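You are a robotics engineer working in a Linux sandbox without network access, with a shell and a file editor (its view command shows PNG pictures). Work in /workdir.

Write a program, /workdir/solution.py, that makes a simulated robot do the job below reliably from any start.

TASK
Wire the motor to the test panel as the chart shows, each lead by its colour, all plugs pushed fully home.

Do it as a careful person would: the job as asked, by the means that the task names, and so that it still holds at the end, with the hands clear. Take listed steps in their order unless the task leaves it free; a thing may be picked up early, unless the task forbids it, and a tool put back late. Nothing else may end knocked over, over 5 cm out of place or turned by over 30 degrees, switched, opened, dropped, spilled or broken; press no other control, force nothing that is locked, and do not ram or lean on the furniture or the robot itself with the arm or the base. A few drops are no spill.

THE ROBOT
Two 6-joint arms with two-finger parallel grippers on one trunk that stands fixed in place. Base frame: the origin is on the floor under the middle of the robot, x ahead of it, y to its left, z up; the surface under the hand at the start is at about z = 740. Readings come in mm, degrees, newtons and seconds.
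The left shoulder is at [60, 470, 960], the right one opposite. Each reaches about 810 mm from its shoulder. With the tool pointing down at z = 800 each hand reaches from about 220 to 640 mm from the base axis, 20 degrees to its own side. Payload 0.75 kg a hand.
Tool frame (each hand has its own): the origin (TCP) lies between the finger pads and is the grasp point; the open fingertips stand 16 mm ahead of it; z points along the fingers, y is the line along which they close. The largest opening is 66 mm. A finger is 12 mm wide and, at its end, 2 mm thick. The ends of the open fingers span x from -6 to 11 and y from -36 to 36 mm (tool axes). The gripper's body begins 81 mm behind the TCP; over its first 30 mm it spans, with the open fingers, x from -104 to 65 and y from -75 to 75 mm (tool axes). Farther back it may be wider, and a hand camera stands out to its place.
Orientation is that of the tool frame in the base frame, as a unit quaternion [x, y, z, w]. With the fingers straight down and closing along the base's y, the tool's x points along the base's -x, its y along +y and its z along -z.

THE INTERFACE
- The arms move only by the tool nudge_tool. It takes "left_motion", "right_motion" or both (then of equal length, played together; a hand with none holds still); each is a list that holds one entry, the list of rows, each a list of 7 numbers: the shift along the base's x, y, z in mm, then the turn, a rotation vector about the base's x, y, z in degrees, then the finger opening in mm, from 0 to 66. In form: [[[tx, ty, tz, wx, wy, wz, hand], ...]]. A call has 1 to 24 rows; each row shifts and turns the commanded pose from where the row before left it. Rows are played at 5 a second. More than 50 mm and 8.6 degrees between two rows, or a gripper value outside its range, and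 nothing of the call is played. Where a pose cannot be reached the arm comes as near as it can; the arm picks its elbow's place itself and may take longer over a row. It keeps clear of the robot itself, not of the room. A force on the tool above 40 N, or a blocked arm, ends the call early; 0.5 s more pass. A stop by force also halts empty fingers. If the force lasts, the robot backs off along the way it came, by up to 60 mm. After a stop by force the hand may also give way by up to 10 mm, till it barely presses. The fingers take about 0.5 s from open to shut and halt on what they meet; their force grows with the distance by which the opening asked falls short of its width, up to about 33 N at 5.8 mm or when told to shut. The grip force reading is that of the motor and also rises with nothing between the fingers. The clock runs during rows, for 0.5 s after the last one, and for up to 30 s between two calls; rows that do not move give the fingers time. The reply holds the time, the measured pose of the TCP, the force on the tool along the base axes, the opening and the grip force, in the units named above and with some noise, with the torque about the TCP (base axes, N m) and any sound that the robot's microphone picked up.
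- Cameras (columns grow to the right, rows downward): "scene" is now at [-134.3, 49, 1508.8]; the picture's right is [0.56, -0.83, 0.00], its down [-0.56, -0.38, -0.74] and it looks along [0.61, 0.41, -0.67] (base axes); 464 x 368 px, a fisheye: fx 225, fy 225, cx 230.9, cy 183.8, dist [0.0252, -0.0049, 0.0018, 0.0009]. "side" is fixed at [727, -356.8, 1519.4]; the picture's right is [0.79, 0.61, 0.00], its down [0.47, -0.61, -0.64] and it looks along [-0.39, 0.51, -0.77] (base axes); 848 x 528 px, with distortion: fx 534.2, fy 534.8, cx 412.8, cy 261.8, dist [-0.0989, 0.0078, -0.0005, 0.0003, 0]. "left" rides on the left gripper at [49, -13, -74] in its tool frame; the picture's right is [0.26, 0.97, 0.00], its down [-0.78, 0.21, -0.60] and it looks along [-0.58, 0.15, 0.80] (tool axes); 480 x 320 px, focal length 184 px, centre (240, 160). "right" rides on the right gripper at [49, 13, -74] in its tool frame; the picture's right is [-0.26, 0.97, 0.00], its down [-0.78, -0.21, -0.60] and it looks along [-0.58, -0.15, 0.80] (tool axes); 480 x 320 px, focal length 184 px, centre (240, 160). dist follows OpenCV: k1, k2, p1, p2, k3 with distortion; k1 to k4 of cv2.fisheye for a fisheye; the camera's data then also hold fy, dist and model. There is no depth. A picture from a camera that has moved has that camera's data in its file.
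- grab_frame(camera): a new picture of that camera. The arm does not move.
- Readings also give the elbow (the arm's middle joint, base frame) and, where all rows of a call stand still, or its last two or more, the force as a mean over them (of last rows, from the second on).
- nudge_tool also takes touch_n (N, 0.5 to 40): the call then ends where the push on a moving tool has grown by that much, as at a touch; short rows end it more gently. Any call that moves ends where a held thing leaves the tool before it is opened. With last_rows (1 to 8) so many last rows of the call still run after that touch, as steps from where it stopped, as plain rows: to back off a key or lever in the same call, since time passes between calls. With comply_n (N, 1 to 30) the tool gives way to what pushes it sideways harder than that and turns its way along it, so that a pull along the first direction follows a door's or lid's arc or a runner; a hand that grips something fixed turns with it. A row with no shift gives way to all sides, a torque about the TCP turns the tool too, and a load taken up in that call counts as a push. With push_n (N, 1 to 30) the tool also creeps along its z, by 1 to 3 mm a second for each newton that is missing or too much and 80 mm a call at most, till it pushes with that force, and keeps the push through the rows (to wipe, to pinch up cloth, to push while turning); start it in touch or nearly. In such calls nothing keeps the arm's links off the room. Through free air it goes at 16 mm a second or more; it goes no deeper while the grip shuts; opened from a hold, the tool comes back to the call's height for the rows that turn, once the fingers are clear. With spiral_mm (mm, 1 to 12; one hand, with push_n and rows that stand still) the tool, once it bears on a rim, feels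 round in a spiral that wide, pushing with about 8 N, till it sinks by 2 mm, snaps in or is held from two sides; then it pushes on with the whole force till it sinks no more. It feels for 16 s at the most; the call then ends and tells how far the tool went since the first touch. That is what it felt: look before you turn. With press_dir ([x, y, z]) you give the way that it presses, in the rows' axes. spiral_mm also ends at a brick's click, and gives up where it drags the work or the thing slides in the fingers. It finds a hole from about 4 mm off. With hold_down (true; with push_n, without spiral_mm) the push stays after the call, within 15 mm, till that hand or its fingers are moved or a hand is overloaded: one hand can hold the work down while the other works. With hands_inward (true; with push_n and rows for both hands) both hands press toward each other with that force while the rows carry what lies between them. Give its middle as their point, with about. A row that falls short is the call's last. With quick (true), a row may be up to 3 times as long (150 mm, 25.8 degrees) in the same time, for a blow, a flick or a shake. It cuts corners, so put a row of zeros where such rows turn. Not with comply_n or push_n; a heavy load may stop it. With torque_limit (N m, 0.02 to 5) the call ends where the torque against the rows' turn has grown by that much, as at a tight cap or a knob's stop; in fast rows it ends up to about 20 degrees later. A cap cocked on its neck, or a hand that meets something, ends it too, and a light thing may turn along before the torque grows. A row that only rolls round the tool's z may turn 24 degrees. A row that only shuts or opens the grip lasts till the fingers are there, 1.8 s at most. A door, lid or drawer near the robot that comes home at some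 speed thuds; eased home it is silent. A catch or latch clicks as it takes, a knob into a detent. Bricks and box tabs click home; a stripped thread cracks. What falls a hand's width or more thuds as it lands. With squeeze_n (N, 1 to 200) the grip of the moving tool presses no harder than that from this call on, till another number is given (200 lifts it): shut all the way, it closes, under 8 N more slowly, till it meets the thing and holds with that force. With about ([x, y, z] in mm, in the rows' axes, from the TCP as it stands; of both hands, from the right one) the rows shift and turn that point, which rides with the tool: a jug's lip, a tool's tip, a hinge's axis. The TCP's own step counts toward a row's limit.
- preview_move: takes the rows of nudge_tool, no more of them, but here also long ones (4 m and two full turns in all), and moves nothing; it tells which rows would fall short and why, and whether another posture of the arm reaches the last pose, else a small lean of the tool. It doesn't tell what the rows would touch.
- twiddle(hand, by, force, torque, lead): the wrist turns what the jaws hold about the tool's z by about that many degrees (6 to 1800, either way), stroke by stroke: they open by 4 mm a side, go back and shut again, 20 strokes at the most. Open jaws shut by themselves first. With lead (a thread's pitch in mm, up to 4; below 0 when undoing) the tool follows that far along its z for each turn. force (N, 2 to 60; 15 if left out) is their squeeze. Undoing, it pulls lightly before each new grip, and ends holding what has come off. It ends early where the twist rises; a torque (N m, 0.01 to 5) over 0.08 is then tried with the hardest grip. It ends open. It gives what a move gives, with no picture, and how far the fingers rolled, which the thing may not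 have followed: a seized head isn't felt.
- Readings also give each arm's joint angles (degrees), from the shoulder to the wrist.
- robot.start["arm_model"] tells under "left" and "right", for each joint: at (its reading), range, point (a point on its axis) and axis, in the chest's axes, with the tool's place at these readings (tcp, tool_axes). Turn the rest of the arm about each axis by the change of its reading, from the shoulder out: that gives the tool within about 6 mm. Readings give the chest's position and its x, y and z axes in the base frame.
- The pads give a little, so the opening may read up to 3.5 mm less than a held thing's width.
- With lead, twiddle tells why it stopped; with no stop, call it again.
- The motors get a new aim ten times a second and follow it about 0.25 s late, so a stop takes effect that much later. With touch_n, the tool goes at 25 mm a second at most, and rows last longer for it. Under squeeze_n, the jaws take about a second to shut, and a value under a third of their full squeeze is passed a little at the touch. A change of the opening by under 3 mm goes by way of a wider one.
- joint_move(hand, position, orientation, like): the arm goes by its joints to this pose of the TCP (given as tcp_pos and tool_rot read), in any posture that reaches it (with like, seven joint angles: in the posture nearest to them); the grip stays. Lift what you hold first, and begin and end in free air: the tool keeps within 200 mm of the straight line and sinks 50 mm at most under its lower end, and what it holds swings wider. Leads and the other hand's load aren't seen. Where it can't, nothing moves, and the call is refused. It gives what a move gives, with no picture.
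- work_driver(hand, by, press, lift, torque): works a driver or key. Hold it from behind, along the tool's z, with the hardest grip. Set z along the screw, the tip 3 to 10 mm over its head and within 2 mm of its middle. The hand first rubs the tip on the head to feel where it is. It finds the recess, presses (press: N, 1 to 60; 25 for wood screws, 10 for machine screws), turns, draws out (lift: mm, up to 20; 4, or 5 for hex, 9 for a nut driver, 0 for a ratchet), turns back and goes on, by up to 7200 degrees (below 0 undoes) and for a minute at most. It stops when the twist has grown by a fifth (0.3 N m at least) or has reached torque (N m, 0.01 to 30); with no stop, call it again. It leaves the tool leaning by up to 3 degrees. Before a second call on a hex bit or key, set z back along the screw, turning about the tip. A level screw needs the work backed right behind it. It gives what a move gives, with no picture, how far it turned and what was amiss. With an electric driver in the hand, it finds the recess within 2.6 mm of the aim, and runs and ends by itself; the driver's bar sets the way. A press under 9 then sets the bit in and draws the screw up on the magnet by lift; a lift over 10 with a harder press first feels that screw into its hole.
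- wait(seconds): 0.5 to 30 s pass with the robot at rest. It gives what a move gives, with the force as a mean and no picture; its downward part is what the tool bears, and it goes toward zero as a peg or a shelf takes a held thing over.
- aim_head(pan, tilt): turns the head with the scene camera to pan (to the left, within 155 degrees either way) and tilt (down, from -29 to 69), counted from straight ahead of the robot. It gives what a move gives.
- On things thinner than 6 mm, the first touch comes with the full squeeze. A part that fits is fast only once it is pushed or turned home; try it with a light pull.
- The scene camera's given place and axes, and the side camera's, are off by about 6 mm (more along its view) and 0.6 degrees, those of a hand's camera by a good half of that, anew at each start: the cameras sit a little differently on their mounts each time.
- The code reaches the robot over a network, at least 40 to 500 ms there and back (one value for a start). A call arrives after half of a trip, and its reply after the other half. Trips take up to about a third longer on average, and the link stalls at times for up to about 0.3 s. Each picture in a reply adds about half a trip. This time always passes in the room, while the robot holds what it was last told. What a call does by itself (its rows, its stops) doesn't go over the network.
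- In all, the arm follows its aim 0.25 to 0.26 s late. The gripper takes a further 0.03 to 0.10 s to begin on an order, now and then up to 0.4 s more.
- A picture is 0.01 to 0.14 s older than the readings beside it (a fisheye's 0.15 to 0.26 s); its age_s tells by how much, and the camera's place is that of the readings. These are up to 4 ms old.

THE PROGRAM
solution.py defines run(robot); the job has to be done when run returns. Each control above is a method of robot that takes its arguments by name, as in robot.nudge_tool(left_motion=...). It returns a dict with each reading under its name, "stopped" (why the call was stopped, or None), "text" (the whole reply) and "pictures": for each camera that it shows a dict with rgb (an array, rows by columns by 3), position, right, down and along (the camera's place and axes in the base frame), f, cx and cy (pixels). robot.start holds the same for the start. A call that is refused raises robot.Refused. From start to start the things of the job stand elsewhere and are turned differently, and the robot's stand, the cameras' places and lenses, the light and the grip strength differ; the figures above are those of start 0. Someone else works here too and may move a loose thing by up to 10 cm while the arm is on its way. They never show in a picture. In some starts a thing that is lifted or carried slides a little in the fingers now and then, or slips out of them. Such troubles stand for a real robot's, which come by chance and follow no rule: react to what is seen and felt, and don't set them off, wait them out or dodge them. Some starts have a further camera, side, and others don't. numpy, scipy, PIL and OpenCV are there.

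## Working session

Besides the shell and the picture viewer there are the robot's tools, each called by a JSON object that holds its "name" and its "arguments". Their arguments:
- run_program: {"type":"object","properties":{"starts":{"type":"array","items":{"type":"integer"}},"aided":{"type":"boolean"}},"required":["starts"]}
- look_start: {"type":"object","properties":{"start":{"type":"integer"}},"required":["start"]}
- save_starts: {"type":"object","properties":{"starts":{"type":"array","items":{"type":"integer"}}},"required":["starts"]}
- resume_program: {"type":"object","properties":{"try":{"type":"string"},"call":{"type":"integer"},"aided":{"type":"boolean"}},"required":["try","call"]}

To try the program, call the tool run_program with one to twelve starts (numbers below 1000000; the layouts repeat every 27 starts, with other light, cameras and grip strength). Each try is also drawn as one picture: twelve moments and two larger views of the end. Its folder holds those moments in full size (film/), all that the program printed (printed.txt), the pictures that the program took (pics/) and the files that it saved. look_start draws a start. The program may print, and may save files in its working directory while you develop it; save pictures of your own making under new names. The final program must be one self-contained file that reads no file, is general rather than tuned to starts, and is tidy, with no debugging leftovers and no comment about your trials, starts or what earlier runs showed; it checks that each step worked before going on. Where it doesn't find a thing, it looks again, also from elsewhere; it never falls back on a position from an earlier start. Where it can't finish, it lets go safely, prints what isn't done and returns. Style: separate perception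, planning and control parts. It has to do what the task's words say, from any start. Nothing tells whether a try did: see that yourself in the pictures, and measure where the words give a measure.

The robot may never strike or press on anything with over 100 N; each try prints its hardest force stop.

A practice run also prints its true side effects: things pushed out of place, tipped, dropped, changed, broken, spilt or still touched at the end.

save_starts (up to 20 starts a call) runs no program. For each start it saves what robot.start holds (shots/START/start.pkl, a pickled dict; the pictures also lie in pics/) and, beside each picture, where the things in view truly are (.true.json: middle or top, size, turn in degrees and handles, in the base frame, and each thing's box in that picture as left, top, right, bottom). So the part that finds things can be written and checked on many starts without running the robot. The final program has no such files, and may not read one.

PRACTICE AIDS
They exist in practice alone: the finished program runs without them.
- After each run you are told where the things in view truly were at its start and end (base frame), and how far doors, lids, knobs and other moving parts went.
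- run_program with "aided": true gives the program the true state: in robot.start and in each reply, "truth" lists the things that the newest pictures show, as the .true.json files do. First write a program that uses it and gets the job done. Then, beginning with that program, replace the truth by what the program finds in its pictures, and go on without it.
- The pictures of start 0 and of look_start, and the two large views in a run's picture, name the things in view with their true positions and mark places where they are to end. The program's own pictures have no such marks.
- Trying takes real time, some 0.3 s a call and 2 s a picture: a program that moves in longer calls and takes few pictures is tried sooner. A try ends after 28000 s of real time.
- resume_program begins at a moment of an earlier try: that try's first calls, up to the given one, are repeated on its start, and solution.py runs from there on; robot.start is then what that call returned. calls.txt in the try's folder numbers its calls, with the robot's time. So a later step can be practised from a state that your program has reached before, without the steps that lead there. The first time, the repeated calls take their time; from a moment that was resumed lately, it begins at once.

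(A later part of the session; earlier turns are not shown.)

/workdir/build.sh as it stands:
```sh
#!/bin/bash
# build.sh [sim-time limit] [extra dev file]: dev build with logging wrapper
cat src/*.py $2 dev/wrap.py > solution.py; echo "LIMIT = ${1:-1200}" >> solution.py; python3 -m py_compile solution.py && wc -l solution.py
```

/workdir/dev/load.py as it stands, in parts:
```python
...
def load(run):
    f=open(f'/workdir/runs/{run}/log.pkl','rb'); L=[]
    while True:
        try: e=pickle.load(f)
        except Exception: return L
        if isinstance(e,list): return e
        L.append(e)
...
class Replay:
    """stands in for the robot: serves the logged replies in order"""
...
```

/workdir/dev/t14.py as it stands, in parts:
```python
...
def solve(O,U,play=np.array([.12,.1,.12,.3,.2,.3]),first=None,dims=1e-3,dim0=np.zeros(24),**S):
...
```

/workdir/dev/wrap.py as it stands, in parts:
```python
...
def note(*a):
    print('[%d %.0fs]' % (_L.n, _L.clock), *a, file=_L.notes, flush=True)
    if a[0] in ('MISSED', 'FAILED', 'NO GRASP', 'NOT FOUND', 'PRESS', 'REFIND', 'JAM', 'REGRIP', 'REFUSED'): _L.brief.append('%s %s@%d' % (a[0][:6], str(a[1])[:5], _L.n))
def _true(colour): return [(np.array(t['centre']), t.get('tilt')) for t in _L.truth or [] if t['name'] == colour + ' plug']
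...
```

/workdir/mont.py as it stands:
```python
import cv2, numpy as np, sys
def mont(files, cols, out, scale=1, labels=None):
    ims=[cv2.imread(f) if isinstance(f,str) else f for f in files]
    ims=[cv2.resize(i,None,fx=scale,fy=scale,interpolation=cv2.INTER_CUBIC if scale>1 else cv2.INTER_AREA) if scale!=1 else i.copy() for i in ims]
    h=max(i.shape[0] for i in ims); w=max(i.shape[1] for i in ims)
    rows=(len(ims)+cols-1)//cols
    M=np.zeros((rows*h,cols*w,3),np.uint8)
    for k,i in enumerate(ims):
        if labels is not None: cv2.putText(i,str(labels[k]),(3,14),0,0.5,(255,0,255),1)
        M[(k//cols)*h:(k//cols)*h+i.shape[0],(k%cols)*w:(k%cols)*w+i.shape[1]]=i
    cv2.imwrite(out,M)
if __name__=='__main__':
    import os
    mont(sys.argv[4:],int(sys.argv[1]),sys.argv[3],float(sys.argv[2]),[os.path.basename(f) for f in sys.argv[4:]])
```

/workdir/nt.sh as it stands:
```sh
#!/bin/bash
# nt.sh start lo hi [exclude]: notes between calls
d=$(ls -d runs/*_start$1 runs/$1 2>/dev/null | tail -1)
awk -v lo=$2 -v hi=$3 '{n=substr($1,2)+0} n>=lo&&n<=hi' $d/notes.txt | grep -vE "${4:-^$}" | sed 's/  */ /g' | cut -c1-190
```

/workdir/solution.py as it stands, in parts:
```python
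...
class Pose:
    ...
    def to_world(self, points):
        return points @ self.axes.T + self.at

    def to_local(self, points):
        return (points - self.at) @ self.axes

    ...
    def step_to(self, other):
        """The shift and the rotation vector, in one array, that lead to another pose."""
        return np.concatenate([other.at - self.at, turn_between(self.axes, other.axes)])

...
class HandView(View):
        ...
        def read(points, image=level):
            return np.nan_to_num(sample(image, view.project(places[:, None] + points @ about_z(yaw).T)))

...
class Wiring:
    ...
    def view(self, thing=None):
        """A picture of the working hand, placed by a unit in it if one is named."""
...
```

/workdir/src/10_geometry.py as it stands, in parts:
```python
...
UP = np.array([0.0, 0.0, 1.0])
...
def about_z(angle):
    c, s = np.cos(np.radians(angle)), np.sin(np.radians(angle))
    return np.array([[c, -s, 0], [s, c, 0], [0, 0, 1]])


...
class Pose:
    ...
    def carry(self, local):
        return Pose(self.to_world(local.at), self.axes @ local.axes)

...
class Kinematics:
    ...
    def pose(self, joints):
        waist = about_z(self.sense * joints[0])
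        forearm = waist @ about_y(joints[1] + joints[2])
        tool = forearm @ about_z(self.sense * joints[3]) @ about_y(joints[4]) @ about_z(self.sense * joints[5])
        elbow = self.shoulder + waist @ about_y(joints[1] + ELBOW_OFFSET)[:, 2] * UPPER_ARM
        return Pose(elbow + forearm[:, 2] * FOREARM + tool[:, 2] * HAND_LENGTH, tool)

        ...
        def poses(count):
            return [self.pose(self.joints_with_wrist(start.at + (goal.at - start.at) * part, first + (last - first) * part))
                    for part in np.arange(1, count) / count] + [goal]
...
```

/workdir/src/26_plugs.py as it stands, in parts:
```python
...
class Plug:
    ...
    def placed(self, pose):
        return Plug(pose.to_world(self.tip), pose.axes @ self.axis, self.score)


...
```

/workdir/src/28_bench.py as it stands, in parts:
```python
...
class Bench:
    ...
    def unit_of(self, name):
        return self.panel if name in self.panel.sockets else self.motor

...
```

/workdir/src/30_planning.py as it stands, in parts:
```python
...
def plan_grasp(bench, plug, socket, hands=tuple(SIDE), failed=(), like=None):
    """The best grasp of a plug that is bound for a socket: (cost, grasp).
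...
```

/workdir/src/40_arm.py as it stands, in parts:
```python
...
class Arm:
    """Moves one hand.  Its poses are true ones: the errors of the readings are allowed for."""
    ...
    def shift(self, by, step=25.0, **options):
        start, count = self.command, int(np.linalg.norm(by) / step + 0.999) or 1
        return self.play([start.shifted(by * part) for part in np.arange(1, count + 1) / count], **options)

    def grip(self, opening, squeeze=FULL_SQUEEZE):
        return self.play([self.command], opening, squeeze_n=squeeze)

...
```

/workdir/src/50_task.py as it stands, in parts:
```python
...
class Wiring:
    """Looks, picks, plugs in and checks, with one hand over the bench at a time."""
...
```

```bash
cd /workdir && cat > dev/faults.py <<'EOF'


# ---- dev: injected faults
_F = dict(rng=None, armed=None, motor=None, n=0)
def _rng(w):
    if _F['rng'] is None:
        _F['rng'] = np.random.default_rng(int(abs(sum(w.robot.start['left_tcp_pos']) * 10 + sum(w.robot.start['left_force']) * 1000))); _F['motor'] = _F['rng'].integers(1, 4)
    return _F['rng']
_carry, _play, _reach = Wiring.carry, Arm.play, Wiring.reach_for
def _c(self, hold, socket, by=(0, 0, 0)):
    r = _rng(self); u = r.random()
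    _F['armed'] = ('slip' if u < .2 else 'slide', r.uniform(.15, 1.15)) if u < .45 else None
    if self.bench.unit_of(socket) is self.bench.motor:
        _F['n'] += 1
        if _F['n'] == _F['motor']:
            m = self.bench.motor; d = about_z(r.uniform(190, 280))[:, 0] * r.uniform(25, 90); a = r.uniform(-15, 15)
            m.pose = Pose(m.pose.at + d, about_z(a) @ m.pose.axes); note('FAULT', 'motor', d, a)
    try: return _carry(self, hold, socket, by)
    finally: _F['armed'] = None
def _pl(self, poses, opening=None, **o):
    if not _F['armed']: return _play(self, poses, opening, **o)
    (kind, part), _F['armed'] = _F['armed'], None
    k = int(np.clip(len(poses) * part, 1, len(poses)))
    if not _play(self, poses[:k], opening, **o): return False
    note('FAULT', kind, part, self.pose.at)
    if kind == 'slip':
        self.grip(18); _play(self, [self.command] * 2); self.grip(0)
        return False
    self.grip(0, 1); self.shift(UP * 6); self.shift(-UP * 6); self.grip(0)
    return _play(self, poses[k:] or poses[-1:], opening, **o)
def _r(self, grasp, socket, views, failed):
    r = _rng(self)
    if r.random() < .2:
        for _ in range(10):
            d = about_z(r.uniform(0, 360))[:, 0] * r.uniform(25, 100); R = about_z(r.uniform(-40, 40)); m = grasp.plug.middle
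            X = Pose(m + d - R @ m, R); g = plan_grasp(self.bench, grasp.plug.placed(X), socket)[1]
            if g:
                for v in views: v.camera, v.tool = X.carry(v.camera), X.carry(v.tool)
                note('FAULT', 'moved', d); grasp = g; break
    return _reach(self, grasp, socket, views, failed)
Wiring.carry, Arm.play, Wiring.reach_for = _c, _pl, _r
EOF
sed -i "s/'REGRIP', 'REFUSED')/'REGRIP', 'REFUSED', 'FAULT')/" dev/wrap.py; ./build.sh 1800 dev/faults.py && timeout 500 python3 dev/smoke.py 012_start1 200
```

```text
2094 solution.py
Traceback (most recent call last):
  File "<string>", line 2090, in run
  File "<string>", line 1984, in run
  File "<string>", line 1970, in wire
  File "<string>", line 1895, in connect
  File "<string>", line 2025, in _r
  File "<string>", line 1737, in reach_for
  File "<string>", line 1720, in see_again
TypeError: can't multiply sequence by non-int of type 'numpy.bool'

FAULT moved@27 wall 12 cpu 13
```

{"name": "run_program", "arguments": {"starts": [2711,2712,2713,2714,2715,2716], "aided": true}}

```text
start 2711: the program ran to its end; ended at 689 s after 467 calls; force stops 0; side effects: none; picture: runs/018_start2711/film.png
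truly, at the start (base frame, mm): red test lead middle [462.0, 275.0, 743.0]; red plug middle [440.0, 365.0, 746.0], turned 179.0 degrees; red plug middle [484.0, 365.0, 746.0], turned 3.0 degrees; yellow test lead middle [414.0, 200.0, 742.0]; yellow plug middle [345.0, 318.0, 746.0], turned -160.0 degrees; yellow plug middle [386.0, 334.0, 746.0], turned 22.0 degrees; blue test lead middle [363.0, -11.0, 744.0]; blue plug middle [316.0, 103.0, 746.0], turned 7.0 degrees; blue plug middle [360.0, 108.0, 746.0], turned -173.0 degrees; green test lead middle [451.0, 4.0, 743.0]; green plug middle [411.0, -68.0, 746.0], turned -13.0 degrees; green plug middle [454.0, -78.0, 746.0], turned 166.0 degrees; black test lead middle [346.0, 19.0, 742.0]; black plug middle [293.0, -87.0, 746.0], turned -173.0 degrees; black plug middle [337.0, -81.0, 746.0], turned -177.0 degrees; rewound motor middle [624.0, -122.0, 785.0], turned -78.0 degrees
truly, at the end (base frame, mm): red test lead middle [553.0, 323.0, 813.0]; red plug middle [560.0, 275.0, 795.0], turned -8.0 degrees; red plug middle [560.0, 405.0, 795.0], turned -146.0 degrees; yellow test lead middle [554.0, 262.0, 819.0]; yellow plug middle [560.0, 100.0, 795.0], turned -20.0 degrees; yellow plug middle [560.0, 455.0, 795.0], turned -174.0 degrees; blue test lead middle [585.0, -78.0, 858.0]; blue plug middle [595.0, -199.0, 795.0], turned 107.0 degrees; blue plug middle [560.0, 50.0, 795.0], turned -147.0 degrees; green test lead middle [612.0, -127.0, 858.0]; green plug middle [575.0, -107.0, 795.0], turned 174.0 degrees; green plug middle [586.0, -156.0, 795.0], turned -164.0 degrees; black test lead middle [557.0, 61.0, 812.0]; black plug middle [566.0, -64.0, 795.0], turned -172.0 degrees; black plug middle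 [560.0, 225.0, 795.0], turned -150.0 degrees; green work sock middle [503.0, -451.0, 743.0], its own corners (two of the hem, then the upper outer ends) [[319.0, -398.0, 746.0], [500.0, -540.0, 742.0], [705.0, -447.0, 744.0], [669.0, -376.0, 747.0]], the middle of its top edge [476.0, -437.0, 743.0], 100% lying open
All ten plugs are home.
FAILED red@83 FAULT slide@101 FAILED green@147 FAULT motor@164 FAULT slide@165 FAULT slip@348 FAILED yello@353 FAULT slide@368 wall 1069 cpu 63

start 2712: the program ran to its end; ended at 991 s after 596 calls; force stops 0; side effects: none; picture: runs/018_start2712/film.png
truly, at the start (base frame, mm): red test lead middle [360.0, 305.0, 743.0]; red plug middle [311.0, 384.0, 746.0], turned -163.0 degrees; red plug middle [353.0, 398.0, 746.0], turned 21.0 degrees; yellow test lead middle [365.0, 170.0, 742.0]; yellow plug middle [265.0, 264.0, 746.0], turned -144.0 degrees; yellow plug middle [300.0, 291.0, 746.0], turned 38.0 degrees; blue test lead middle [286.0, -66.0, 742.0]; blue plug middle [337.0, 44.0, 746.0], turned 147.0 degrees; blue plug middle [374.0, 20.0, 746.0], turned 144.0 degrees; green test lead middle [405.0, -61.0, 743.0]; green plug middle [361.0, -130.0, 746.0], turned -18.0 degrees; green plug middle [403.0, -145.0, 746.0], turned 160.0 degrees; black test lead middle [222.0, -28.0, 743.0]; black plug middle [209.0, -164.0, 746.0], turned -176.0 degrees; black plug middle [257.0, -151.0, 749.0], turned -55.0 degrees; wiring chart middle [729.0, 75.0, 873.0], turned -90.0 degrees
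truly, at the end (base frame, mm): red test lead middle [489.0, 287.0, 848.0]; red plug middle [460.0, 355.0, 795.0], turned -41.0 degrees; red plug middle [460.0, 225.0, 795.0], turned -102.0 degrees; yellow test lead middle [448.0, 211.0, 822.0]; yellow plug middle [460.0, 50.0, 795.0], turned -27.0 degrees; yellow plug middle [460.0, 405.0, 795.0], turned 179.0 degrees; blue test lead middle [464.0, -84.0, 816.0]; blue plug middle [460.0, 0.0, 795.0], turned -19.0 degrees; blue plug middle [467.0, -229.0, 795.0], turned -82.0 degrees; green test lead middle [508.0, -176.0, 854.0]; green plug middle [487.0, -137.0, 795.0], turned -165.0 degrees; green plug middle [476.0, -186.0, 795.0], turned -113.0 degrees; black test lead middle [514.0, -30.0, 798.0]; black plug middle [495.0, -94.0, 795.0], turned 121.0 degrees; black plug middle [521.0, -144.0, 759.0], turned -19.0 degrees; green work sock middle [403.0, -501.0, 743.0], its own corners (two of the hem, then the upper outer ends) [[219.0, -448.0, 746.0], [400.0, -590.0, 742.0], [605.0, -497.0, 744.0], [569.0, -426.0, 747.0]], the middle of its top edge [376.0, -486.0, 743.0], 100% lying open
Not done: no black plug is in SUPPLY NEUTRAL.
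FAULT moved@58 FAULT slide@77 FAULT slide@115 FAULT motor@153 FAULT moved@173 FAULT slip@195 FAILED black@200 FAULT moved@205 FAILED blue@310 FAULT slide@366 NOT FO black@418 NOT FO black@491 PRESS SUPPL@501 REGRIP @509 REGRIP @518 PRESS AMMET@531 REGRIP @539 NOT FO black@584 wall 1358 cpu 103

start 2713: the program ran to its end; ended at 823 s after 483 calls; force stops 0; side effects: none; picture: runs/018_start2713/film.png
truly, at the start (base frame, mm): red test lead middle [326.0, 237.0, 743.0]; red plug middle [308.0, 329.0, 746.0], turned 177.0 degrees; red plug middle [352.0, 327.0, 746.0], turned 2.0 degrees; yellow test lead middle [326.0, 371.0, 742.0]; yellow plug middle [351.0, 462.0, 746.0], turned -159.0 degrees; yellow plug middle [392.0, 478.0, 746.0], turned 23.0 degrees; blue test lead middle [259.0, -24.0, 743.0]; blue plug middle [305.0, 91.0, 746.0], turned -135.0 degrees; blue plug middle [341.0, 65.0, 746.0], turned 101.0 degrees; green test lead middle [398.0, -38.0, 743.0]; green plug middle [343.0, -99.0, 746.0], turned -26.0 degrees; green plug middle [382.0, -119.0, 746.0], turned 153.0 degrees; black test lead middle [254.0, -28.0, 744.0]; black plug middle [203.0, -156.0, 746.0], turned -110.0 degrees; black plug middle [262.0, -155.0, 746.0], turned -18.0 degrees; rewound motor middle [498.0, -115.0, 785.0], turned -95.0 degrees
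truly, at the end (base frame, mm): red test lead middle [472.0, 338.0, 866.0]; red plug middle [460.0, 275.0, 795.0], turned -17.0 degrees; red plug middle [460.0, 405.0, 795.0], turned -133.0 degrees; yellow test lead middle [431.0, 272.0, 827.0]; yellow plug middle [460.0, 455.0, 795.0], turned -58.0 degrees; yellow plug middle [460.0, 100.0, 795.0], turned -50.0 degrees; blue test lead middle [444.0, -83.0, 808.0]; blue plug middle [460.0, 50.0, 795.0], turned 145.0 degrees; blue plug middle [447.0, -179.0, 795.0], turned -145.0 degrees; green test lead middle [480.0, -111.0, 856.0]; green plug middle [450.0, -136.0, 795.0], turned 152.0 degrees; green plug middle [455.0, -86.0, 795.0], turned 143.0 degrees; black test lead middle [482.0, 77.0, 823.0]; black plug middle [459.0, -42.0, 795.0], turned 139.0 degrees; black plug middle [460.0, 225.0, 795.0], turned 24.0 degrees; green work sock middle [403.0, -451.0, 743.0], its own corners (two of the hem, then the upper outer ends) [[219.0, -398.0, 746.0], [400.0, -540.0, 742.0], [605.0, -447.0, 744.0], [569.0, -376.0, 747.0]], the middle of its top edge [376.0, -436.0, 743.0], 100% lying open
All ten plugs are home.
FAULT slide@42 FAULT slide@113 FAULT motor@168 FAULT moved@229 FAULT moved@266 FAULT moved@340 FAILED black@368 FAULT slip@386 FAILED black@391 wall 1231 cpu 107

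start 2714: the program ran to its end; ended at 963 s after 538 calls; force stops 0; side effects: none; picture: runs/018_start2714/film.png
truly, at the start (base frame, mm): red test lead middle [490.0, 101.0, 743.0]; red plug middle [428.0, 170.0, 746.0], turned -153.0 degrees; red plug middle [466.0, 191.0, 746.0], turned 35.0 degrees; yellow test lead middle [386.0, 169.0, 742.0]; yellow plug middle [421.0, 299.0, 746.0], turned 160.0 degrees; yellow plug middle [463.0, 285.0, 746.0], turned -17.0 degrees; blue test lead middle [501.0, -154.0, 761.0]; blue plug middle [486.0, -38.0, 746.0], turned 178.0 degrees; blue plug middle [529.0, -39.0, 746.0], turned 0.0 degrees; green test lead middle [447.0, -170.0, 744.0]; green plug middle [397.0, -236.0, 746.0], turned 159.0 degrees; green plug middle [438.0, -252.0, 746.0], turned 159.0 degrees; black test lead middle [435.0, -250.0, 742.0]; black plug middle [368.0, -364.0, 746.0], turned 159.0 degrees; black plug middle [409.0, -380.0, 746.0], turned -18.0 degrees
truly, at the end (base frame, mm): red test lead middle [559.0, 175.0, 816.0]; red plug middle [560.0, 125.0, 795.0], turned -17.0 degrees; red plug middle [560.0, 255.0, 795.0], turned -134.0 degrees; yellow test lead middle [554.0, 112.0, 828.0]; yellow plug middle [560.0, -50.0, 795.0], turned -39.0 degrees; yellow plug middle [560.0, 305.0, 795.0], turned 160.0 degrees; blue test lead middle [560.0, -217.0, 852.0]; blue plug middle [560.0, -100.0, 795.0], turned -20.0 degrees; blue plug middle [551.0, -326.0, 795.0], turned -58.0 degrees; green test lead middle [569.0, -253.0, 868.0]; green plug middle [544.0, -232.0, 795.0], turned -148.0 degrees; green plug middle [548.0, -282.0, 795.0], turned -147.0 degrees; black test lead middle [557.0, -44.0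, 818.0]; black plug middle [541.0, -188.0, 795.0], turned -179.0 degrees; black plug middle [560.0, 75.0, 795.0], turned 8.0 degrees; rewound motor middle [591.0, -254.0, 785.0], turned -86.0 degrees
All ten plugs are home.
FAULT moved@27 FAULT moved@69 FAILED red@95 FAULT slide@113 FAULT moved@135 FAULT slip@155 FAILED green@160 FAULT motor@176 FAULT slip@177 FAILED green@182 FAULT slip@230 FAILED green@235 FAULT moved@239 FAULT slip@323 FAILED blue@328 FAILED blue@390 wall 1330 cpu 110

start 2715: the program ran to its end; ended at 401 s after 236 calls; force stops 0; side effects: none; picture: runs/018_start2715/film.png
truly, at the start (base frame, mm): red test lead middle [399.0, 299.0, 743.0]; red plug middle [415.0, 391.0, 746.0], turned 152.0 degrees; red plug middle [455.0, 373.0, 746.0], turned 147.0 degrees; yellow test lead middle [270.0, 175.0, 737.0]; yellow plug middle [298.0, 309.0, 746.0], turned -22.0 degrees; yellow plug middle [338.0, 292.0, 746.0], turned -22.0 degrees; blue test lead middle [459.0, 13.0, 742.0]; blue plug middle [384.0, 109.0, 746.0], turned -152.0 degrees; blue plug middle [422.0, 130.0, 746.0], turned -155.0 degrees; green test lead middle [460.0, -118.0, 743.0]; green plug middle [440.0, -199.0, 746.0], turned 2.0 degrees; green plug middle [484.0, -198.0, 746.0], turned -179.0 degrees; black test lead middle [277.0, -14.0, 740.0]; black plug middle [327.0, -136.0, 746.0], turned -148.0 degrees; black plug middle [364.0, -113.0, 746.0], turned -148.0 degrees; rewound motor middle [603.0, -190.0, 785.0], turned -107.0 degrees
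truly, at the end (base frame, mm): red test lead middle [594.0, 289.0, 847.0]; red plug middle [560.0, 355.0, 795.0], turned -41.0 degrees; red plug middle [560.0, 225.0, 795.0], turned -73.0 degrees; yellow test lead middle [270.0, 175.0, 737.0]; yellow plug middle [298.0, 309.0, 746.0], turned -22.0 degrees; yellow plug middle [338.0, 292.0, 746.0], turned -22.0 degrees; blue test lead middle [459.0, 13.0, 742.0]; blue plug middle [384.0, 109.0, 746.0], turned -152.0 degrees; blue plug middle [422.0, 130.0, 746.0], turned -155.0 degrees; green test lead middle [552.0, -163.0, 835.0]; green plug middle [567.0, -153.0, 795.0], turned 60.0 degrees; green plug middle [590.0, -193.0, 776.0], turned -49.0 degrees; black test lead middle [277.0, -14.0, 740.0]; black plug middle [327.0, -136.0, 746.0], turned -148.0 degrees; black plug middle [364.0, -113.0, 746.0], turned -148.0 degrees; rewound motor middle [603.0, -190.0, 785.0], turned -107.0 degrees
Traceback (most recent call last):
  File "solution.py", line 2090, in run
    try: _run(_L)
         ~~~~^^^^
  File "solution.py", line 1984, in run
    wiring.wire()
    ~~~~~~~~~~~^^
  File "solution.py", line 1970, in wire
    self.connect(free)
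    ~~~~~~~~~~~~^^^^^^
  File "solution.py", line 1895, in connect
    grasp = self.reach_for(planned, socket, views, failed)
  File "solution.py", line 2025, in _r
    return _reach(self, grasp, socket, views, failed)
  File "solution.py", line 1737, in reach_for
    plug = self.see_again(COLOUR_OF[socket], grasp.plug, views)
  File "solution.py", line 1720, in see_again
    plugs = find_plugs(views, colour, self.bench) or plugs * (plugs[0].score > 0.38)
                                                     ~~~~~~^~~~~~~~~~~~~~~~~~~~~~~~~
TypeError: can't multiply sequence by non-int of type 'numpy.bool'

FAULT slip@43 FAILED red@48 FAULT motor@130 REGRIP @163 JAM ROTOR@173 FAULT slip@174 FAILED green@181 FAULT slide@201 wall 590 cpu 57

start 2716: the program ran to its end; ended at 1018 s after 583 calls; force stops 0; side effects: none; picture: runs/018_start2716/film.png
truly, at the start (base frame, mm): red test lead middle [378.0, 210.0, 743.0]; red plug middle [418.0, 293.0, 746.0], turned 137.0 degrees; red plug middle [453.0, 265.0, 746.0], turned -48.0 degrees; yellow test lead middle [425.0, 255.0, 745.0]; yellow plug middle [360.0, 374.0, 746.0], turned -178.0 degrees; yellow plug middle [402.0, 387.0, 746.0], turned -163.0 degrees; blue test lead middle [385.0, -128.0, 748.0]; blue plug middle [411.0, 11.0, 746.0], turned -18.0 degrees; blue plug middle [466.0, -58.0, 749.0], turned -23.0 degrees; green test lead middle [430.0, -257.0, 743.0]; green plug middle [406.0, -337.0, 746.0], turned -1.0 degrees; green plug middle [450.0, -338.0, 746.0], turned 178.0 degrees; black test lead middle [428.0, -54.0, 742.0]; black plug middle [346.0, -169.0, 746.0], turned 157.0 degrees; black plug middle [399.0, -174.0, 746.0], turned 150.0 degrees; rewound motor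 middle [608.0, -212.0, 785.0], turned -104.0 degrees
truly, at the end (base frame, mm): red test lead middle [555.0, 215.0, 816.0]; red plug middle [560.0, 175.0, 795.0], turned -51.0 degrees; red plug middle [560.0, 305.0, 795.0], turned -109.0 degrees; yellow test lead middle [577.0, 178.0, 829.0]; yellow plug middle [560.0, 0.0, 795.0], turned 14.0 degrees; yellow plug middle [560.0, 355.0, 795.0], turned -18.0 degrees; blue test lead middle [534.0, -164.0, 808.0]; blue plug middle [560.0, -50.0, 795.0], turned 22.0 degrees; blue plug middle [619.0, -288.0, 763.0], turned -144.0 degrees; green test lead middle [596.0, -202.0, 841.0]; green plug middle [558.0, -225.0, 795.0], turned 176.0 degrees; green plug middle [570.0, -177.0, 795.0], turned 169.0 degrees; black test lead middle [573.0, -4.0, 829.0]; black plug middle [581.0, -134.0, 795.0], turned 144.0 degrees; black plug middle [560.0, 125.0, 795.0], turned -107.0 degrees; green work sock middle [503.0, -551.0, 743.0], its own corners (two of the hem, then the upper outer ends) [[319.0, -498.0, 746.0], [500.0, -640.0, 742.0], [705.0, -547.0, 744.0], [669.0, -476.0, 747.0]], the middle of its top edge [476.0, -537.0, 743.0], 100% lying open
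Not done: no blue plug is in FIELD IN.
FAULT slip@43 FAILED red@48 FAULT slide@67 MISSED red@103 FAILED red@127 FAULT slide@143 FAULT slide@182 FAULT motor@220 FAULT slip@221 FAILED green@226 FAULT moved@274 FAULT moved@311 FAILED blue@372 FAULT slip@390 FAILED blue@395 NO GRA blue@399 FAILED black@458 NO GRA blue@551 NO GRA blue@569 wall 1493 cpu 227
```

```bash
cd /workdir && ./nt.sh 018_start2715 129 182 'arrive|feel|trim' | cut -c1-135 | awk 'NR<12 || NR%2==0 || /REGRIP|JAM|FAULT|!/' ; grep -E "standing (SUPPLY LIVE|AMMETER)|PRESS|REGRIP" runs/018_start2712/notes.txt | cut -c1-120; grep -c REFIND runs/018*/notes.txt
```

```text
[130 197s] hold w 10.7 tip [27.2 0.4 40.9] slant 49.9->47.4 along 2.1 across 4.4 sc 0.65 true [ 477. -203. 773.] tilt 89 err [-5.3 8.4 
[130 197s] FAULT motor [-32.2 -34.4 0. ] -1.7571631614082204
[130 197s] insert ROTOR IN 181.751994849038
[134 206s] fit motor True 86/202 [-16.8 7.8 -0.3 0.6 0.4 -0.9] [0.7 0.1 0.6 0. ]
[134 206s] hold w 10.7 tip [27.5 0.1 39.5] slant 47.4->46.4 along -0.8 across -1.3 sc 0.63 true [ 532. -189. 825.] tilt 1 err [-22.7 17
[134 206s] miss [21.8 -5.9 11.2] tilt 1.4
[136 209s] fit motor True 90/196 [-14.5 7.6 -0.5 0.5 0.3 -0.7] [0.7 0. 0.5 0.1]
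[136 209s] hold w 10.7 tip [27.4 -0. 39.6] slant 46.4->46.3 along 0.0 across 0.1 sc 0.67 true [ 554. -194. 823.] tilt 1 err [-20.6 16.2
[136 209s] miss [ 0.4 -0.5 10. ] tilt 0.2
[137 211s] move [ 0.8 0. -4. 0. ] at [0.9 0.5 3.8] F [2.4 2.6 2.6] true [ 553. -195. 818.] 0 
[138 212s] move [ 0.8 -0.2 3. 0. ] at [ 0.6 -0.2 -0.9] F [2.9 4.3 4.7] true [ 554. -194. 813.] 1 
[139 213s] move [ 0.8 -0.1 7. 1. ] at [ 0.1 -0.4 -1.1] F [5.3 3. 8.1] true [ 554. -194. 813.] 0 
[141 221s] move [1.7 0.5 7. 4. ] at [ 2.6 0.2 -4.1] F [ 0.2 -0.8 11.5] true [ 552. -194. 813.] 6 stir
[142 225s] move [ 0. 0. -3.9 -2. ] at [-0.8 -1.8 6.2] F [-0. -0.4 -5.2] true [ 556. -193. 823.] 7 
[144 227s] hold w 10.7 tip [22.6 0.3 40.4] slant 46.3->40.2 along -2.9 across 3.9 sc 0.66 true [ 540. -187. 829.] tilt 7 err [-19. 16.3
[146 230s] fit motor True 86/194 [-10.8 6.8 -0.6 0.3 0.4 -0.1] [0.7 0. 0.6 0.1]
[146 230s] miss [-0.2 -0.4 10.1] tilt 0.2
[148 233s] move [ 0.7 -0.3 3. 0. ] at [ 1.1 1.6 -1. ] F [0.7 0.8 6.1] true [ 553. -196. 813.] 1 
[150 238s] move [ 1.1 -1.2 7. 2. ] at [-2.1 -2. -1.5] F [1.4 3.3 8.6] true [ 556. -193. 813.] 1 stir
[152 244s] move [-1.3 0.6 8.4 5. ] at [ 0.3 -1.5 -4.4] F [ 8.3 3.2 13.6] true [ 554. -193. 813.] 3 
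[154 247s] move [-0.7 1.7 8.8 15. ] at [ 5.5 -0.7 -10.8] F [-0.5 -3.7 17.5] true [ 549. -195. 812.] 15 
[156 250s] move [-1.5 2.2 17.4 16. ] at [ 3.5 -0.8 -16.3] F [ 6.3 0.6 20.7] true [ 549. -194. 812.] 15 
[158 252s] move [-3. 4.1 23.7 16. ] at [ 3. -1. -22.2] F [ 9.1 -0.1 22.4] true [ 548. -194. 811.] 19 
[162 257s] move [-0.7 0.2 15. 0. ] at [ 1.3 0.1 -16.7] F [-2.1 -0.6 -3.1] true [ 549. -194. 812.] 19 
[163 258s] REGRIP 11.0 [ -1. -0.5 -15. ] true [ 550. -194. 812.] 18
[165 261s] regripped 10.7 [25.3 -0.4 37.8] true [ 550. -194. 812.] 18
[167 265s] move [ 0. -0.1 19. 8. ] at [ 0.2 0.4 -17.5] F [ 0.8 -1.6 13.6] true [ 548. -195. 810.] 24 
[169 268s] move [-0.4 -0.2 20.9 16. ] at [ 6. 0.3 -27.5] F [ 3.6 0.4 19.9] true [ 539. -195. 799.] 62 
[172 273s] move [ 0. 0. 2.1 -4. ] at [-2.8 -2.3 1.1] F [-7.1 -4.4 -5.7] true [ 546. -192. 828.] 63 
[173 275s] JAM ROTOR IN
[174 276s] FAULT slip 0.5104684273801932 [ 531.2 -195.2 874.4]
[179 287s] put down False
[56 86s]    standing AMMETER IN rise -0.1 tilt 1 sc 0.76 true [460. 355. 795.] 0
[96 147s]    standing SUPPLY LIVE rise -0.4 tilt 4 sc 0.81 true [460. 225. 795.] 1
[449 726s]    standing AMMETER OUT rise 1.6 tilt 1 sc 0.69 true [460. 405. 795.] 1
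[451 730s]    standing AMMETER IN rise 0.7 tilt 1 sc 0.75 true [460. 355. 795.] 0
[451 730s]    standing AMMETER OUT rise -1.9 tilt 6 sc 0.66 true [460. 405. 795.] 1
[454 739s]    standing SUPPLY LIVE rise -0.9 tilt 1 sc 0.64 true [460. 225. 795.] 1
[493 813s]    standing AMMETER IN rise -1.9 tilt 4 sc 0.66 true [460. 355. 795.] 0
[493 813s]    standing AMMETER OUT rise 2.6 tilt 3 sc 0.62 true [460. 405. 795.] 1
[495 816s]    standing SUPPLY LIVE rise 4.5 tilt 4 sc 0.59 true [460. 225. 795.] 1
[501 825s] PRESS SUPPLY LIVE
[505 836s]    standing SUPPLY LIVE rise -0.3 tilt 2 sc 0.67 true [460. 225. 795.] 1
[509 844s] REGRIP  15.1 [  0.3   0.5 -18. ] true [461. 225. 795.] 3
[514 852s]    standing SUPPLY LIVE rise -0.5 tilt 2 sc 0.65 true [460. 225. 795.] 1
[518 860s] REGRIP  12.5 [ -0.8  -0.6 -17.2] true [460. 225. 795.] 1
[531 875s] PRESS AMMETER OUT
[535 884s]    standing AMMETER OUT rise 0.9 tilt 1 sc 0.69 true [460. 405. 795.] 1
[539 892s] REGRIP  10.8 [ -1.7   0.1 -15.2] true [460. 405. 795.] 1
[586 968s]    standing AMMETER IN rise -1.9 tilt 4 sc 0.65 true [460. 355. 795.] 0
[586 968s]    standing AMMETER OUT rise -1.9 tilt 5 sc 0.58 true [460. 405. 795.] 0
[588 972s]    standing SUPPLY LIVE rise -0.1 tilt 3 sc 0.65 true [460. 225. 795.] 0
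runs/018_start2711/notes.txt:0
runs/018_start2712/notes.txt:0
runs/018_start2713/notes.txt:0
runs/018_start2714/notes.txt:0
runs/018_start2715/notes.txt:0
runs/018_start2716/notes.txt:0
```

```bash
cd /workdir && for s in 2711 2712 2713 2714 2716; do grep -A14 "FAULT motor" runs/018_start$s/notes.txt | grep -E "FAULT|fit|miss" | head -6 | sed 's/  */ /g' | cut -c1-120; echo; done
```

```text
[164 245s] FAULT motor [ -3.7 -37.6 0. ] 2.230003515121446
[165 248s] FAULT slide 0.5809503980302921 [ 481.3 -142.7 861.5]
[173 261s] fit motor True 79/198 [-11.1 7.7 -0.3 -0.2 0. 1.6] [0.5 0.1 0.7 0. ]
[173 261s] miss [14.9 -7.7 11.7] tilt 2.8
[175 264s] fit motor True 96/136 [-1.1 -1. -0.6 -0. 0. -0.2] [0.5 0.5 0.7]
[175 264s] miss [-5.5 43.4 10.7] tilt 0.9

[153 233s] FAULT motor [-48.6 -31.3 0. ] 10.270111275907205
[157 241s] fit motor True 142/199 [-7.9 7.4 0. 0. 0. -0.1] [0.5 0.9 0.5]
[157 241s] miss [44.8 33.8 12.6] tilt 0.6
[159 244s] fit motor True 108/152 [-3.2 3.4 0. 0.1 0.2 0.4] [0.6 0.6 0.6]
[159 244s] miss [-0.8 1. 8.2] tilt 0.2

[168 276s] FAULT motor [-11.1 -37.1 0. ] 2.2772712008490927
[172 285s] fit motor True 88/145 [-2.1 -0.1 -0.7 0.3 0.2 -0.3] [0.4 0.5 0.7]
[172 285s] miss [19.2 28.7 10.8] tilt 3.0
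[174 288s] fit motor True 63/118 [-0.7 -0.2 -0.9 0.3 0.1 -0.2] [0.4 0.3]
[174 288s] miss [-0.3 1.4 9.3] tilt 0.7

[176 307s] FAULT motor [ 2.9 -26. 0. ] -14.20629164811936
[177 309s] FAULT slip 0.1913128195335456 [ 397.6 -202.3 865. ]
[184 318s] fit motor True 121/147 [-0.7 1.9 -0.4 -0.2 0.1 -0.3] [0.9 0.9 0.9 0.9]
[187 324s] fit motor True 53/62 [-0.1 0.3 -0.4 0.1 -0.1 -0.1] [0.7]

[220 317s] FAULT motor [ 3. -73.4 0. ] 5.6874477852354275
[221 319s] FAULT slip 0.38429851160493406 [ 516.7 -252. 861.8]
[228 325s] fit motor True 109/129 [-7.2 -4. -0.6 -0.6 -0.1 -0.2] [0.9 0.8 0.7]
[230 328s] fit motor True 99/127 [-2.3 -1.4 0.2 -0.1 0.3 0.4] [0.7 0.8 0.7]
[233 333s] fit motor True 110/142 [-1.7 -1.2 0.3 0.1 0.4 -0.2] [0.7 0.7 0.8]
```

```bash
cd /workdir && cat > dev/t50.py <<'EOF'
# replay a run with its own solution.py, recording the unit fits
import sys,os,glob,pickle
exec(open('/workdir/dev/load.py').read())
out=[]
for d in sorted(glob.glob(f'/workdir/runs/{sys.argv[1]}_start*')):
    os.makedirs('/workdir/tmp/rp'+sys.argv[1],exist_ok=True); os.chdir('/workdir/tmp/rp'+sys.argv[1])
    g={}; exec(open(d+'/solution.py').read(),g); fu=g['fit_unit']; ob=g['Calibration'].observe; tries=[]
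    def f(view,thing,free,spread):
        r=fu(view,thing,free,spread)
        if r:
            s=view.camera.step_to(r.camera); mv=r.camera.to_world(view.camera.to_local(thing.pose.at))-thing.pose.at
            tries.append((r.good,r.support,r.in_view,list(r.rings.values()),(s@np.linalg.solve(spread,s))**.5,np.linalg.norm(mv)))
        return r
    def o(self,view,thing,free):
        tries.clear(); r=ob(self,view,thing,free)
        if tries: out.append((d[14:],g['_L'].n,thing.name,list(tries)))
        return r
    g['fit_unit']=f; g['Calibration'].observe=o; g['run'](Replay(d[14:]))
    pickle.dump(out,open(f'/workdir/tmp/fits{sys.argv[1]}.pkl','wb'))
EOF
(timeout 570 python3 dev/t50.py 016 > tmp/o1 2>&1 & timeout 570 python3 dev/t50.py 017 > tmp/o2 2>&1; wait); grep -c "All ten" tmp/o1 tmp/o2
```

```text
tmp/o1:0
tmp/o2:0
```

```bash
cd /workdir && cat > dev/t51.py <<'EOF'
import pickle,numpy as np
from collections import Counter
np.set_printoptions(precision=2,suppress=True,linewidth=200)
R=sum([pickle.load(open(f'/workdir/tmp/fits{n}.pkl','rb')) for n in ('016','017')],[])
for th in ('panel','motor'):
  for late in (0,1):
    S=[r for r in R if r[2]==th and (r[1]>26)==late]
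    print(th,late,Counter((len(r[3]),bool(r[3][-1][0])) for r in S))
    G=np.array([(t[1]/t[2],t[4],t[5],min(t[3],default=1)) for r in S for t in r[3][:1] if t[0]])
    print(' first good: ratio',np.percentile(G[:,0],[0,2,10,50]),'mahal',np.percentile(G[:,1],[50,90,99,100]),'move',np.percentile(G[:,2],[50,90,99,100]),'minring',np.percentile(G[:,3],[0,2,10,50]))
for r in R:
    if len(r[3])>1 and (r[3][-1][0] or r[2]=='motor' and r[3][-1][2]>70): print(r[:3],[(int(t[0]),int(t[1]),int(t[2]),round(t[5])) for t in r[3]],np.array(r[3][-1][3]))
EOF
python3 dev/t51.py
```

```text
panel 0 Counter({(1, True): 122, (2, False): 5, (2, True): 2})
 first good: ratio [0.59 0.6  0.65 0.75] mahal [1.26 2.01 3.45 3.68] move [ 3.16 12.44 29.75 32.35] minring [0.44 0.47 0.54 0.71]
panel 1 Counter({(1, True): 480, (2, False): 26, (2, True): 15})
 first good: ratio [0.43 0.51 0.57 0.66] mahal [1.32 2.43 3.62 5.17] move [ 1.71  3.92 10.23 13.87] minring [0.04 0.25 0.37 0.67]
motor 0 Counter({(1, True): 86, (3, False): 2})
 first good: ratio [0.51 0.56 0.68 0.81] mahal [1.24 1.93 2.73 3.9 ] move [ 3.56 13.75 30.16 33.84] minring [0.34 0.48 0.56 0.77]
motor 1 Counter({(1, True): 284, (3, False): 14, (3, True): 5, (2, True): 1})
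 first good: ratio [0.54 0.59 0.63 0.72] mahal [0.94 1.84 2.68 3.05] move [ 1.39  3.59  6.63 10.9 ] minring [0.28 0.33 0.47 0.68]
('016_start1017', 295, 'panel') [(0, 30, 49, 1), (1, 38, 50, 13)] []
('016_start1019', 127, 'motor') [(0, 29, 39, 0), (0, 29, 39, 0), (0, 35, 96, 44)] [0.49]
('016_start1020', 14, 'panel') [(0, 35, 47, 6), (1, 39, 47, 7)] []
('016_start1020', 337, 'panel') [(0, 33, 51, 1), (1, 39, 52, 4)] []
('016_start1021', 14, 'panel') [(0, 32, 51, 11), (1, 37, 51, 11)] [0.76]
('016_start1023', 122, 'motor') [(0, 33, 54, 2), (0, 35, 54, 3), (1, 36, 54, 3)] [0.52]
('016_start1023', 127, 'motor') [(0, 53, 91, 2), (0, 54, 90, 2), (1, 55, 94, 5)] [0.45]
('016_start1023', 239, 'panel') [(0, 34, 69, 4), (1, 48, 71, 9)] [0.7]
('016_start1023', 308, 'motor') [(0, 33, 52, 2), (0, 35, 52, 2), (1, 40, 51, 7)] []
('016_start1023', 388, 'panel') [(0, 175, 287, 3), (1, 183, 287, 3)] [0.38]
('016_start1024', 32, 'panel') [(0, 35, 40, 1), (1, 36, 40, 1)] []
('017_start5401', 221, 'panel') [(0, 35, 41, 1), (1, 38, 41, 1)] []
('017_start5401', 333, 'panel') [(0, 153, 273, 1), (1, 154, 274, 3)] [0.35 0.25]
('017_start5403', 119, 'motor') [(0, 35, 42, 3), (1, 36, 42, 3)] [0.85]
('017_start5404', 71, 'panel') [(0, 35, 51, 1), (1, 41, 51, 2)] []
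('017_start5405', 324, 'panel') [(0, 166, 284, 2), (1, 167, 284, 3)] [0.32 0.35]
('017_start5405', 330, 'panel') [(0, 29, 43, 1), (1, 39, 45, 5)] []
('017_start5406', 170, 'motor') [(0, 30, 42, 1), (0, 31, 42, 1), (1, 37, 92, 44)] [0.4]
('017_start5406', 180, 'motor') [(0, 26, 110, 3), (0, 28, 110, 3), (1, 55, 80, 42)] [0.74]
('017_start5407', 184, 'panel') [(0, 25, 64, 12), (1, 55, 66, 20)] [0.83]
('017_start5407', 201, 'panel') [(0, 57, 149, 8), (1, 108, 154, 16)] [0.67 0.61]
('017_start5407', 203, 'panel') [(0, 50, 132, 7), (1, 90, 146, 16)] [0.57 0.49]
('017_start5407', 315, 'panel') [(0, 175, 305, 5), (1, 184, 306, 8)] [0.33 0.43]
('017_start5407', 346, 'panel') [(0, 241, 359, 2), (1, 245, 359, 2)] [0.39]
```

```bash
cd /workdir && cat >> dev/t51.py <<'EOF'
print()
for r in R:
    if not r[3][-1][0] and (r[2]=='motor' or r[3][0][2]>70): print(r[:3],[(int(t[1]),int(t[2]),round(t[5])) for t in r[3]],np.array(r[3][0][3]))
for r in R:
    t=r[3][0]
    if t[0] and t[1]/t[2]<.5: print('low',r[:3],int(t[1]),t[2],np.array(t[3]),round(t[5]))
EOF
python3 dev/t51.py | tail -n +33; ./nt.sh 017_start5407 170 212 | grep -E "fit|miss|PICK|insert" | cut -c1-120; grep cal runs/017_start5407/notes.txt | cut -c1-130 | sed -n '1,7p'
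```

```text
('016_start1017', 110, 'panel') [(109, 232, 6), (111, 229, 4)] [0.29 0.16 0.12]
('016_start1017', 116, 'motor') [(31, 37, 2), (32, 37, 2), (31, 36, 3)] []
('016_start1018', 317, 'panel') [(148, 308, 1), (168, 307, 3)] [0.19 0.21]
('016_start1018', 351, 'panel') [(206, 364, 6), (226, 364, 7)] [0.3]
('016_start1019', 127, 'motor') [(29, 39, 0), (29, 39, 0), (35, 96, 44)] []
('016_start1019', 289, 'motor') [(31, 50, 2), (32, 50, 3), (33, 49, 5)] []
('016_start1019', 349, 'panel') [(226, 353, 4), (232, 352, 4)] [0.29]
('016_start1020', 284, 'motor') [(25, 41, 1), (25, 41, 1), (26, 40, 3)] []
('016_start1020', 287, 'motor') [(32, 51, 1), (34, 51, 2), (35, 50, 5)] []
('016_start1020', 289, 'motor') [(22, 37, 1), (25, 38, 1), (26, 37, 6)] []
('016_start1020', 305, 'motor') [(29, 44, 1), (30, 44, 2), (29, 44, 3)] []
('016_start1020', 367, 'panel') [(222, 371, 5), (225, 371, 5)] [0.15]
('016_start1020', 376, 'motor') [(34, 53, 2), (35, 53, 2), (35, 53, 3)] []
('016_start1021', 198, 'motor') [(33, 46, 1), (34, 46, 1), (34, 46, 1)] []
('016_start1021', 342, 'motor') [(30, 42, 3), (31, 42, 4), (32, 42, 4)] []
('016_start1021', 372, 'panel') [(130, 264, 1), (139, 266, 3)] [0.25 0.3 ]
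('016_start1021', 404, 'panel') [(145, 273, 1), (152, 274, 2)] [0.26]
('016_start1022', 415, 'panel') [(209, 375, 4), (214, 375, 5)] [0.21]
('016_start1024', 14, 'motor') [(32, 42, 1), (32, 42, 2), (32, 42, 2)] [0.75]
('017_start5401', 14, 'motor') [(35, 44, 1), (35, 44, 1), (35, 44, 1)] [0.75]
('017_start5401', 289, 'motor') [(30, 62, 1), (35, 61, 2), (32, 59, 5)] []
('017_start5401', 364, 'panel') [(162, 246, 2), (168, 245, 2)] [0.29]
('017_start5402', 93, 'motor') [(27, 32, 2), (28, 33, 3), (28, 32, 3)] []
('017_start5402', 385, 'panel') [(212, 358, 2), (227, 358, 3)] [0.32]
('017_start5403', 158, 'motor') [(33, 37, 1), (32, 37, 2), (33, 37, 2)] []
('017_start5404', 348, 'panel') [(221, 377, 3), (223, 376, 3)] [0.22]
('017_start5404', 357, 'motor') [(30, 55, 2), (34, 55, 2), (33, 53, 6)] []
('017_start5405', 357, 'panel') [(231, 370, 2), (237, 370, 3)] [0.19]
('017_start5406', 427, 'panel') [(165, 307, 2), (170, 305, 2)] [0.19]
low ('016_start1020', 281, 'panel') 98 199 [0.69 0.37] 1
low ('016_start1022', 328, 'panel') 87 194 [0.62 0.39] 1
low ('017_start5401', 203, 'panel') 63 129 [0.51 0.31] 1
low ('017_start5401', 265, 'panel') 79 167 [0.72] 1
low ('017_start5401', 267, 'panel') 47 110 [0.67] 1
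low ('017_start5406', 62, 'panel') 61 124 [0.64] 1
low ('017_start5406', 129, 'panel') 194 416 [0.49 0.14 0.27 0.24 0.08] 1
low ('017_start5406', 345, 'panel') 101 203 [0.54 0.35] 2
low ('017_start5407', 353, 'panel') 57 119 [] 1
[182 290s] fit motor True 94/144 [-0.2 0.3 -0.2 0.1 0.1 0. ] [0.4 0.8]
[184 294s] fit panel True 55/66 [-11.3 3.2 2.5 0.2 0.5 1.4] [0.8]
[184 294s] PICK blue LAMP OUT ('right', 'body', 50, 0, 0, (6, 6)) 5.5 [297.6 -11.3 746. ]
[197 311s] insert LAMP OUT -189.95673497972203
[201 320s] fit panel True 109/154 [-9.4 9.4 -0.6 -0.1 0.1 0.9] [0.7 0.6]
[201 320s] miss [13.3 -7.2 11.9] tilt 0.8
[203 323s] fit panel True 91/146 [-8.9 9.3 -0.3 -0.1 0.2 0.9] [0.6 0.5]
[203 323s] miss [-0.2 0.2 11.4] tilt 0.5
[14 21s]    cal motor True 88/105 [-0.4  0.1  0.  -3.  -0.8  0.5  0.2  0.  -0.3  0.   0.   0. ]
[14 21s]    cal motor True 77/99 [-0.5  0.1 -0.  -2.8 -0.5  0.3  0.2  0.  -0.4  0.  -0.   0. ]
[14 21s]    cal motor True 122/161 [-0.5  0.1 -0.  -2.8 -0.4  0.5  0.2  0.  -0.6  0.  -0.   0. ]
[14 21s]    cal panel True 53/70 [-0.4  0.1 -0.  -2.7 -0.5  0.4  0.3  0.1 -0.2  0.   0.1  0. ]
[14 21s]    cal motor True 115/139 [-0.5  0.2 -0.1 -2.7 -0.7  0.   0.3  0.1 -0.4  0.   0.1  0. ]
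[14 21s]    cal panel True 107/131 [-0.5  0.2 -0.1 -2.7 -0.6  0.1  0.2  0.1 -0.5  0.   0.1  0. ]
[14 21s]    cal motor True 63/79 [-0.5  0.2 -0.1 -2.7 -0.5  0.2  0.2  0.1 -0.5 -0.   0.1  0. ]
```

```bash
cd /workdir && ls && wc -l src/* && cat final.sh build.sh
```

```text
__pycache__
bak
build.sh
dev
ev.sh
final.sh
mont.py
nt.sh
pics
pk.py
runs
sh.py
shots
solution.py
src
start0
tmp
v.sh
   227 src/10_geometry.py
    52 src/20_view.py
    70 src/21_edges.py
    88 src/22_hand.py
   162 src/24_units.py
   296 src/26_plugs.py
    82 src/28_bench.py
   312 src/30_planning.py
   152 src/40_arm.py
   102 src/42_insertion.py
   442 src/50_task.py
  1985 total
#!/bin/bash
# final build: no dev lines
cat src/*.py | grep -v '# dev$' > solution.py; python3 -m py_compile solution.py && wc -l solution.py; grep -nE '\b(note|tell|show|true_near|tell_hold|_L|LIMIT|_tb)\b[(.]' solution.py; python3 -m pyflakes solution.py 2>/dev/null
#!/bin/bash
# build.sh [sim-time limit] [extra dev file]: dev build with logging wrapper
cat src/*.py $2 dev/wrap.py > solution.py; echo "LIMIT = ${1:-1200}" >> solution.py; python3 -m py_compile solution.py && wc -l solution.py
```

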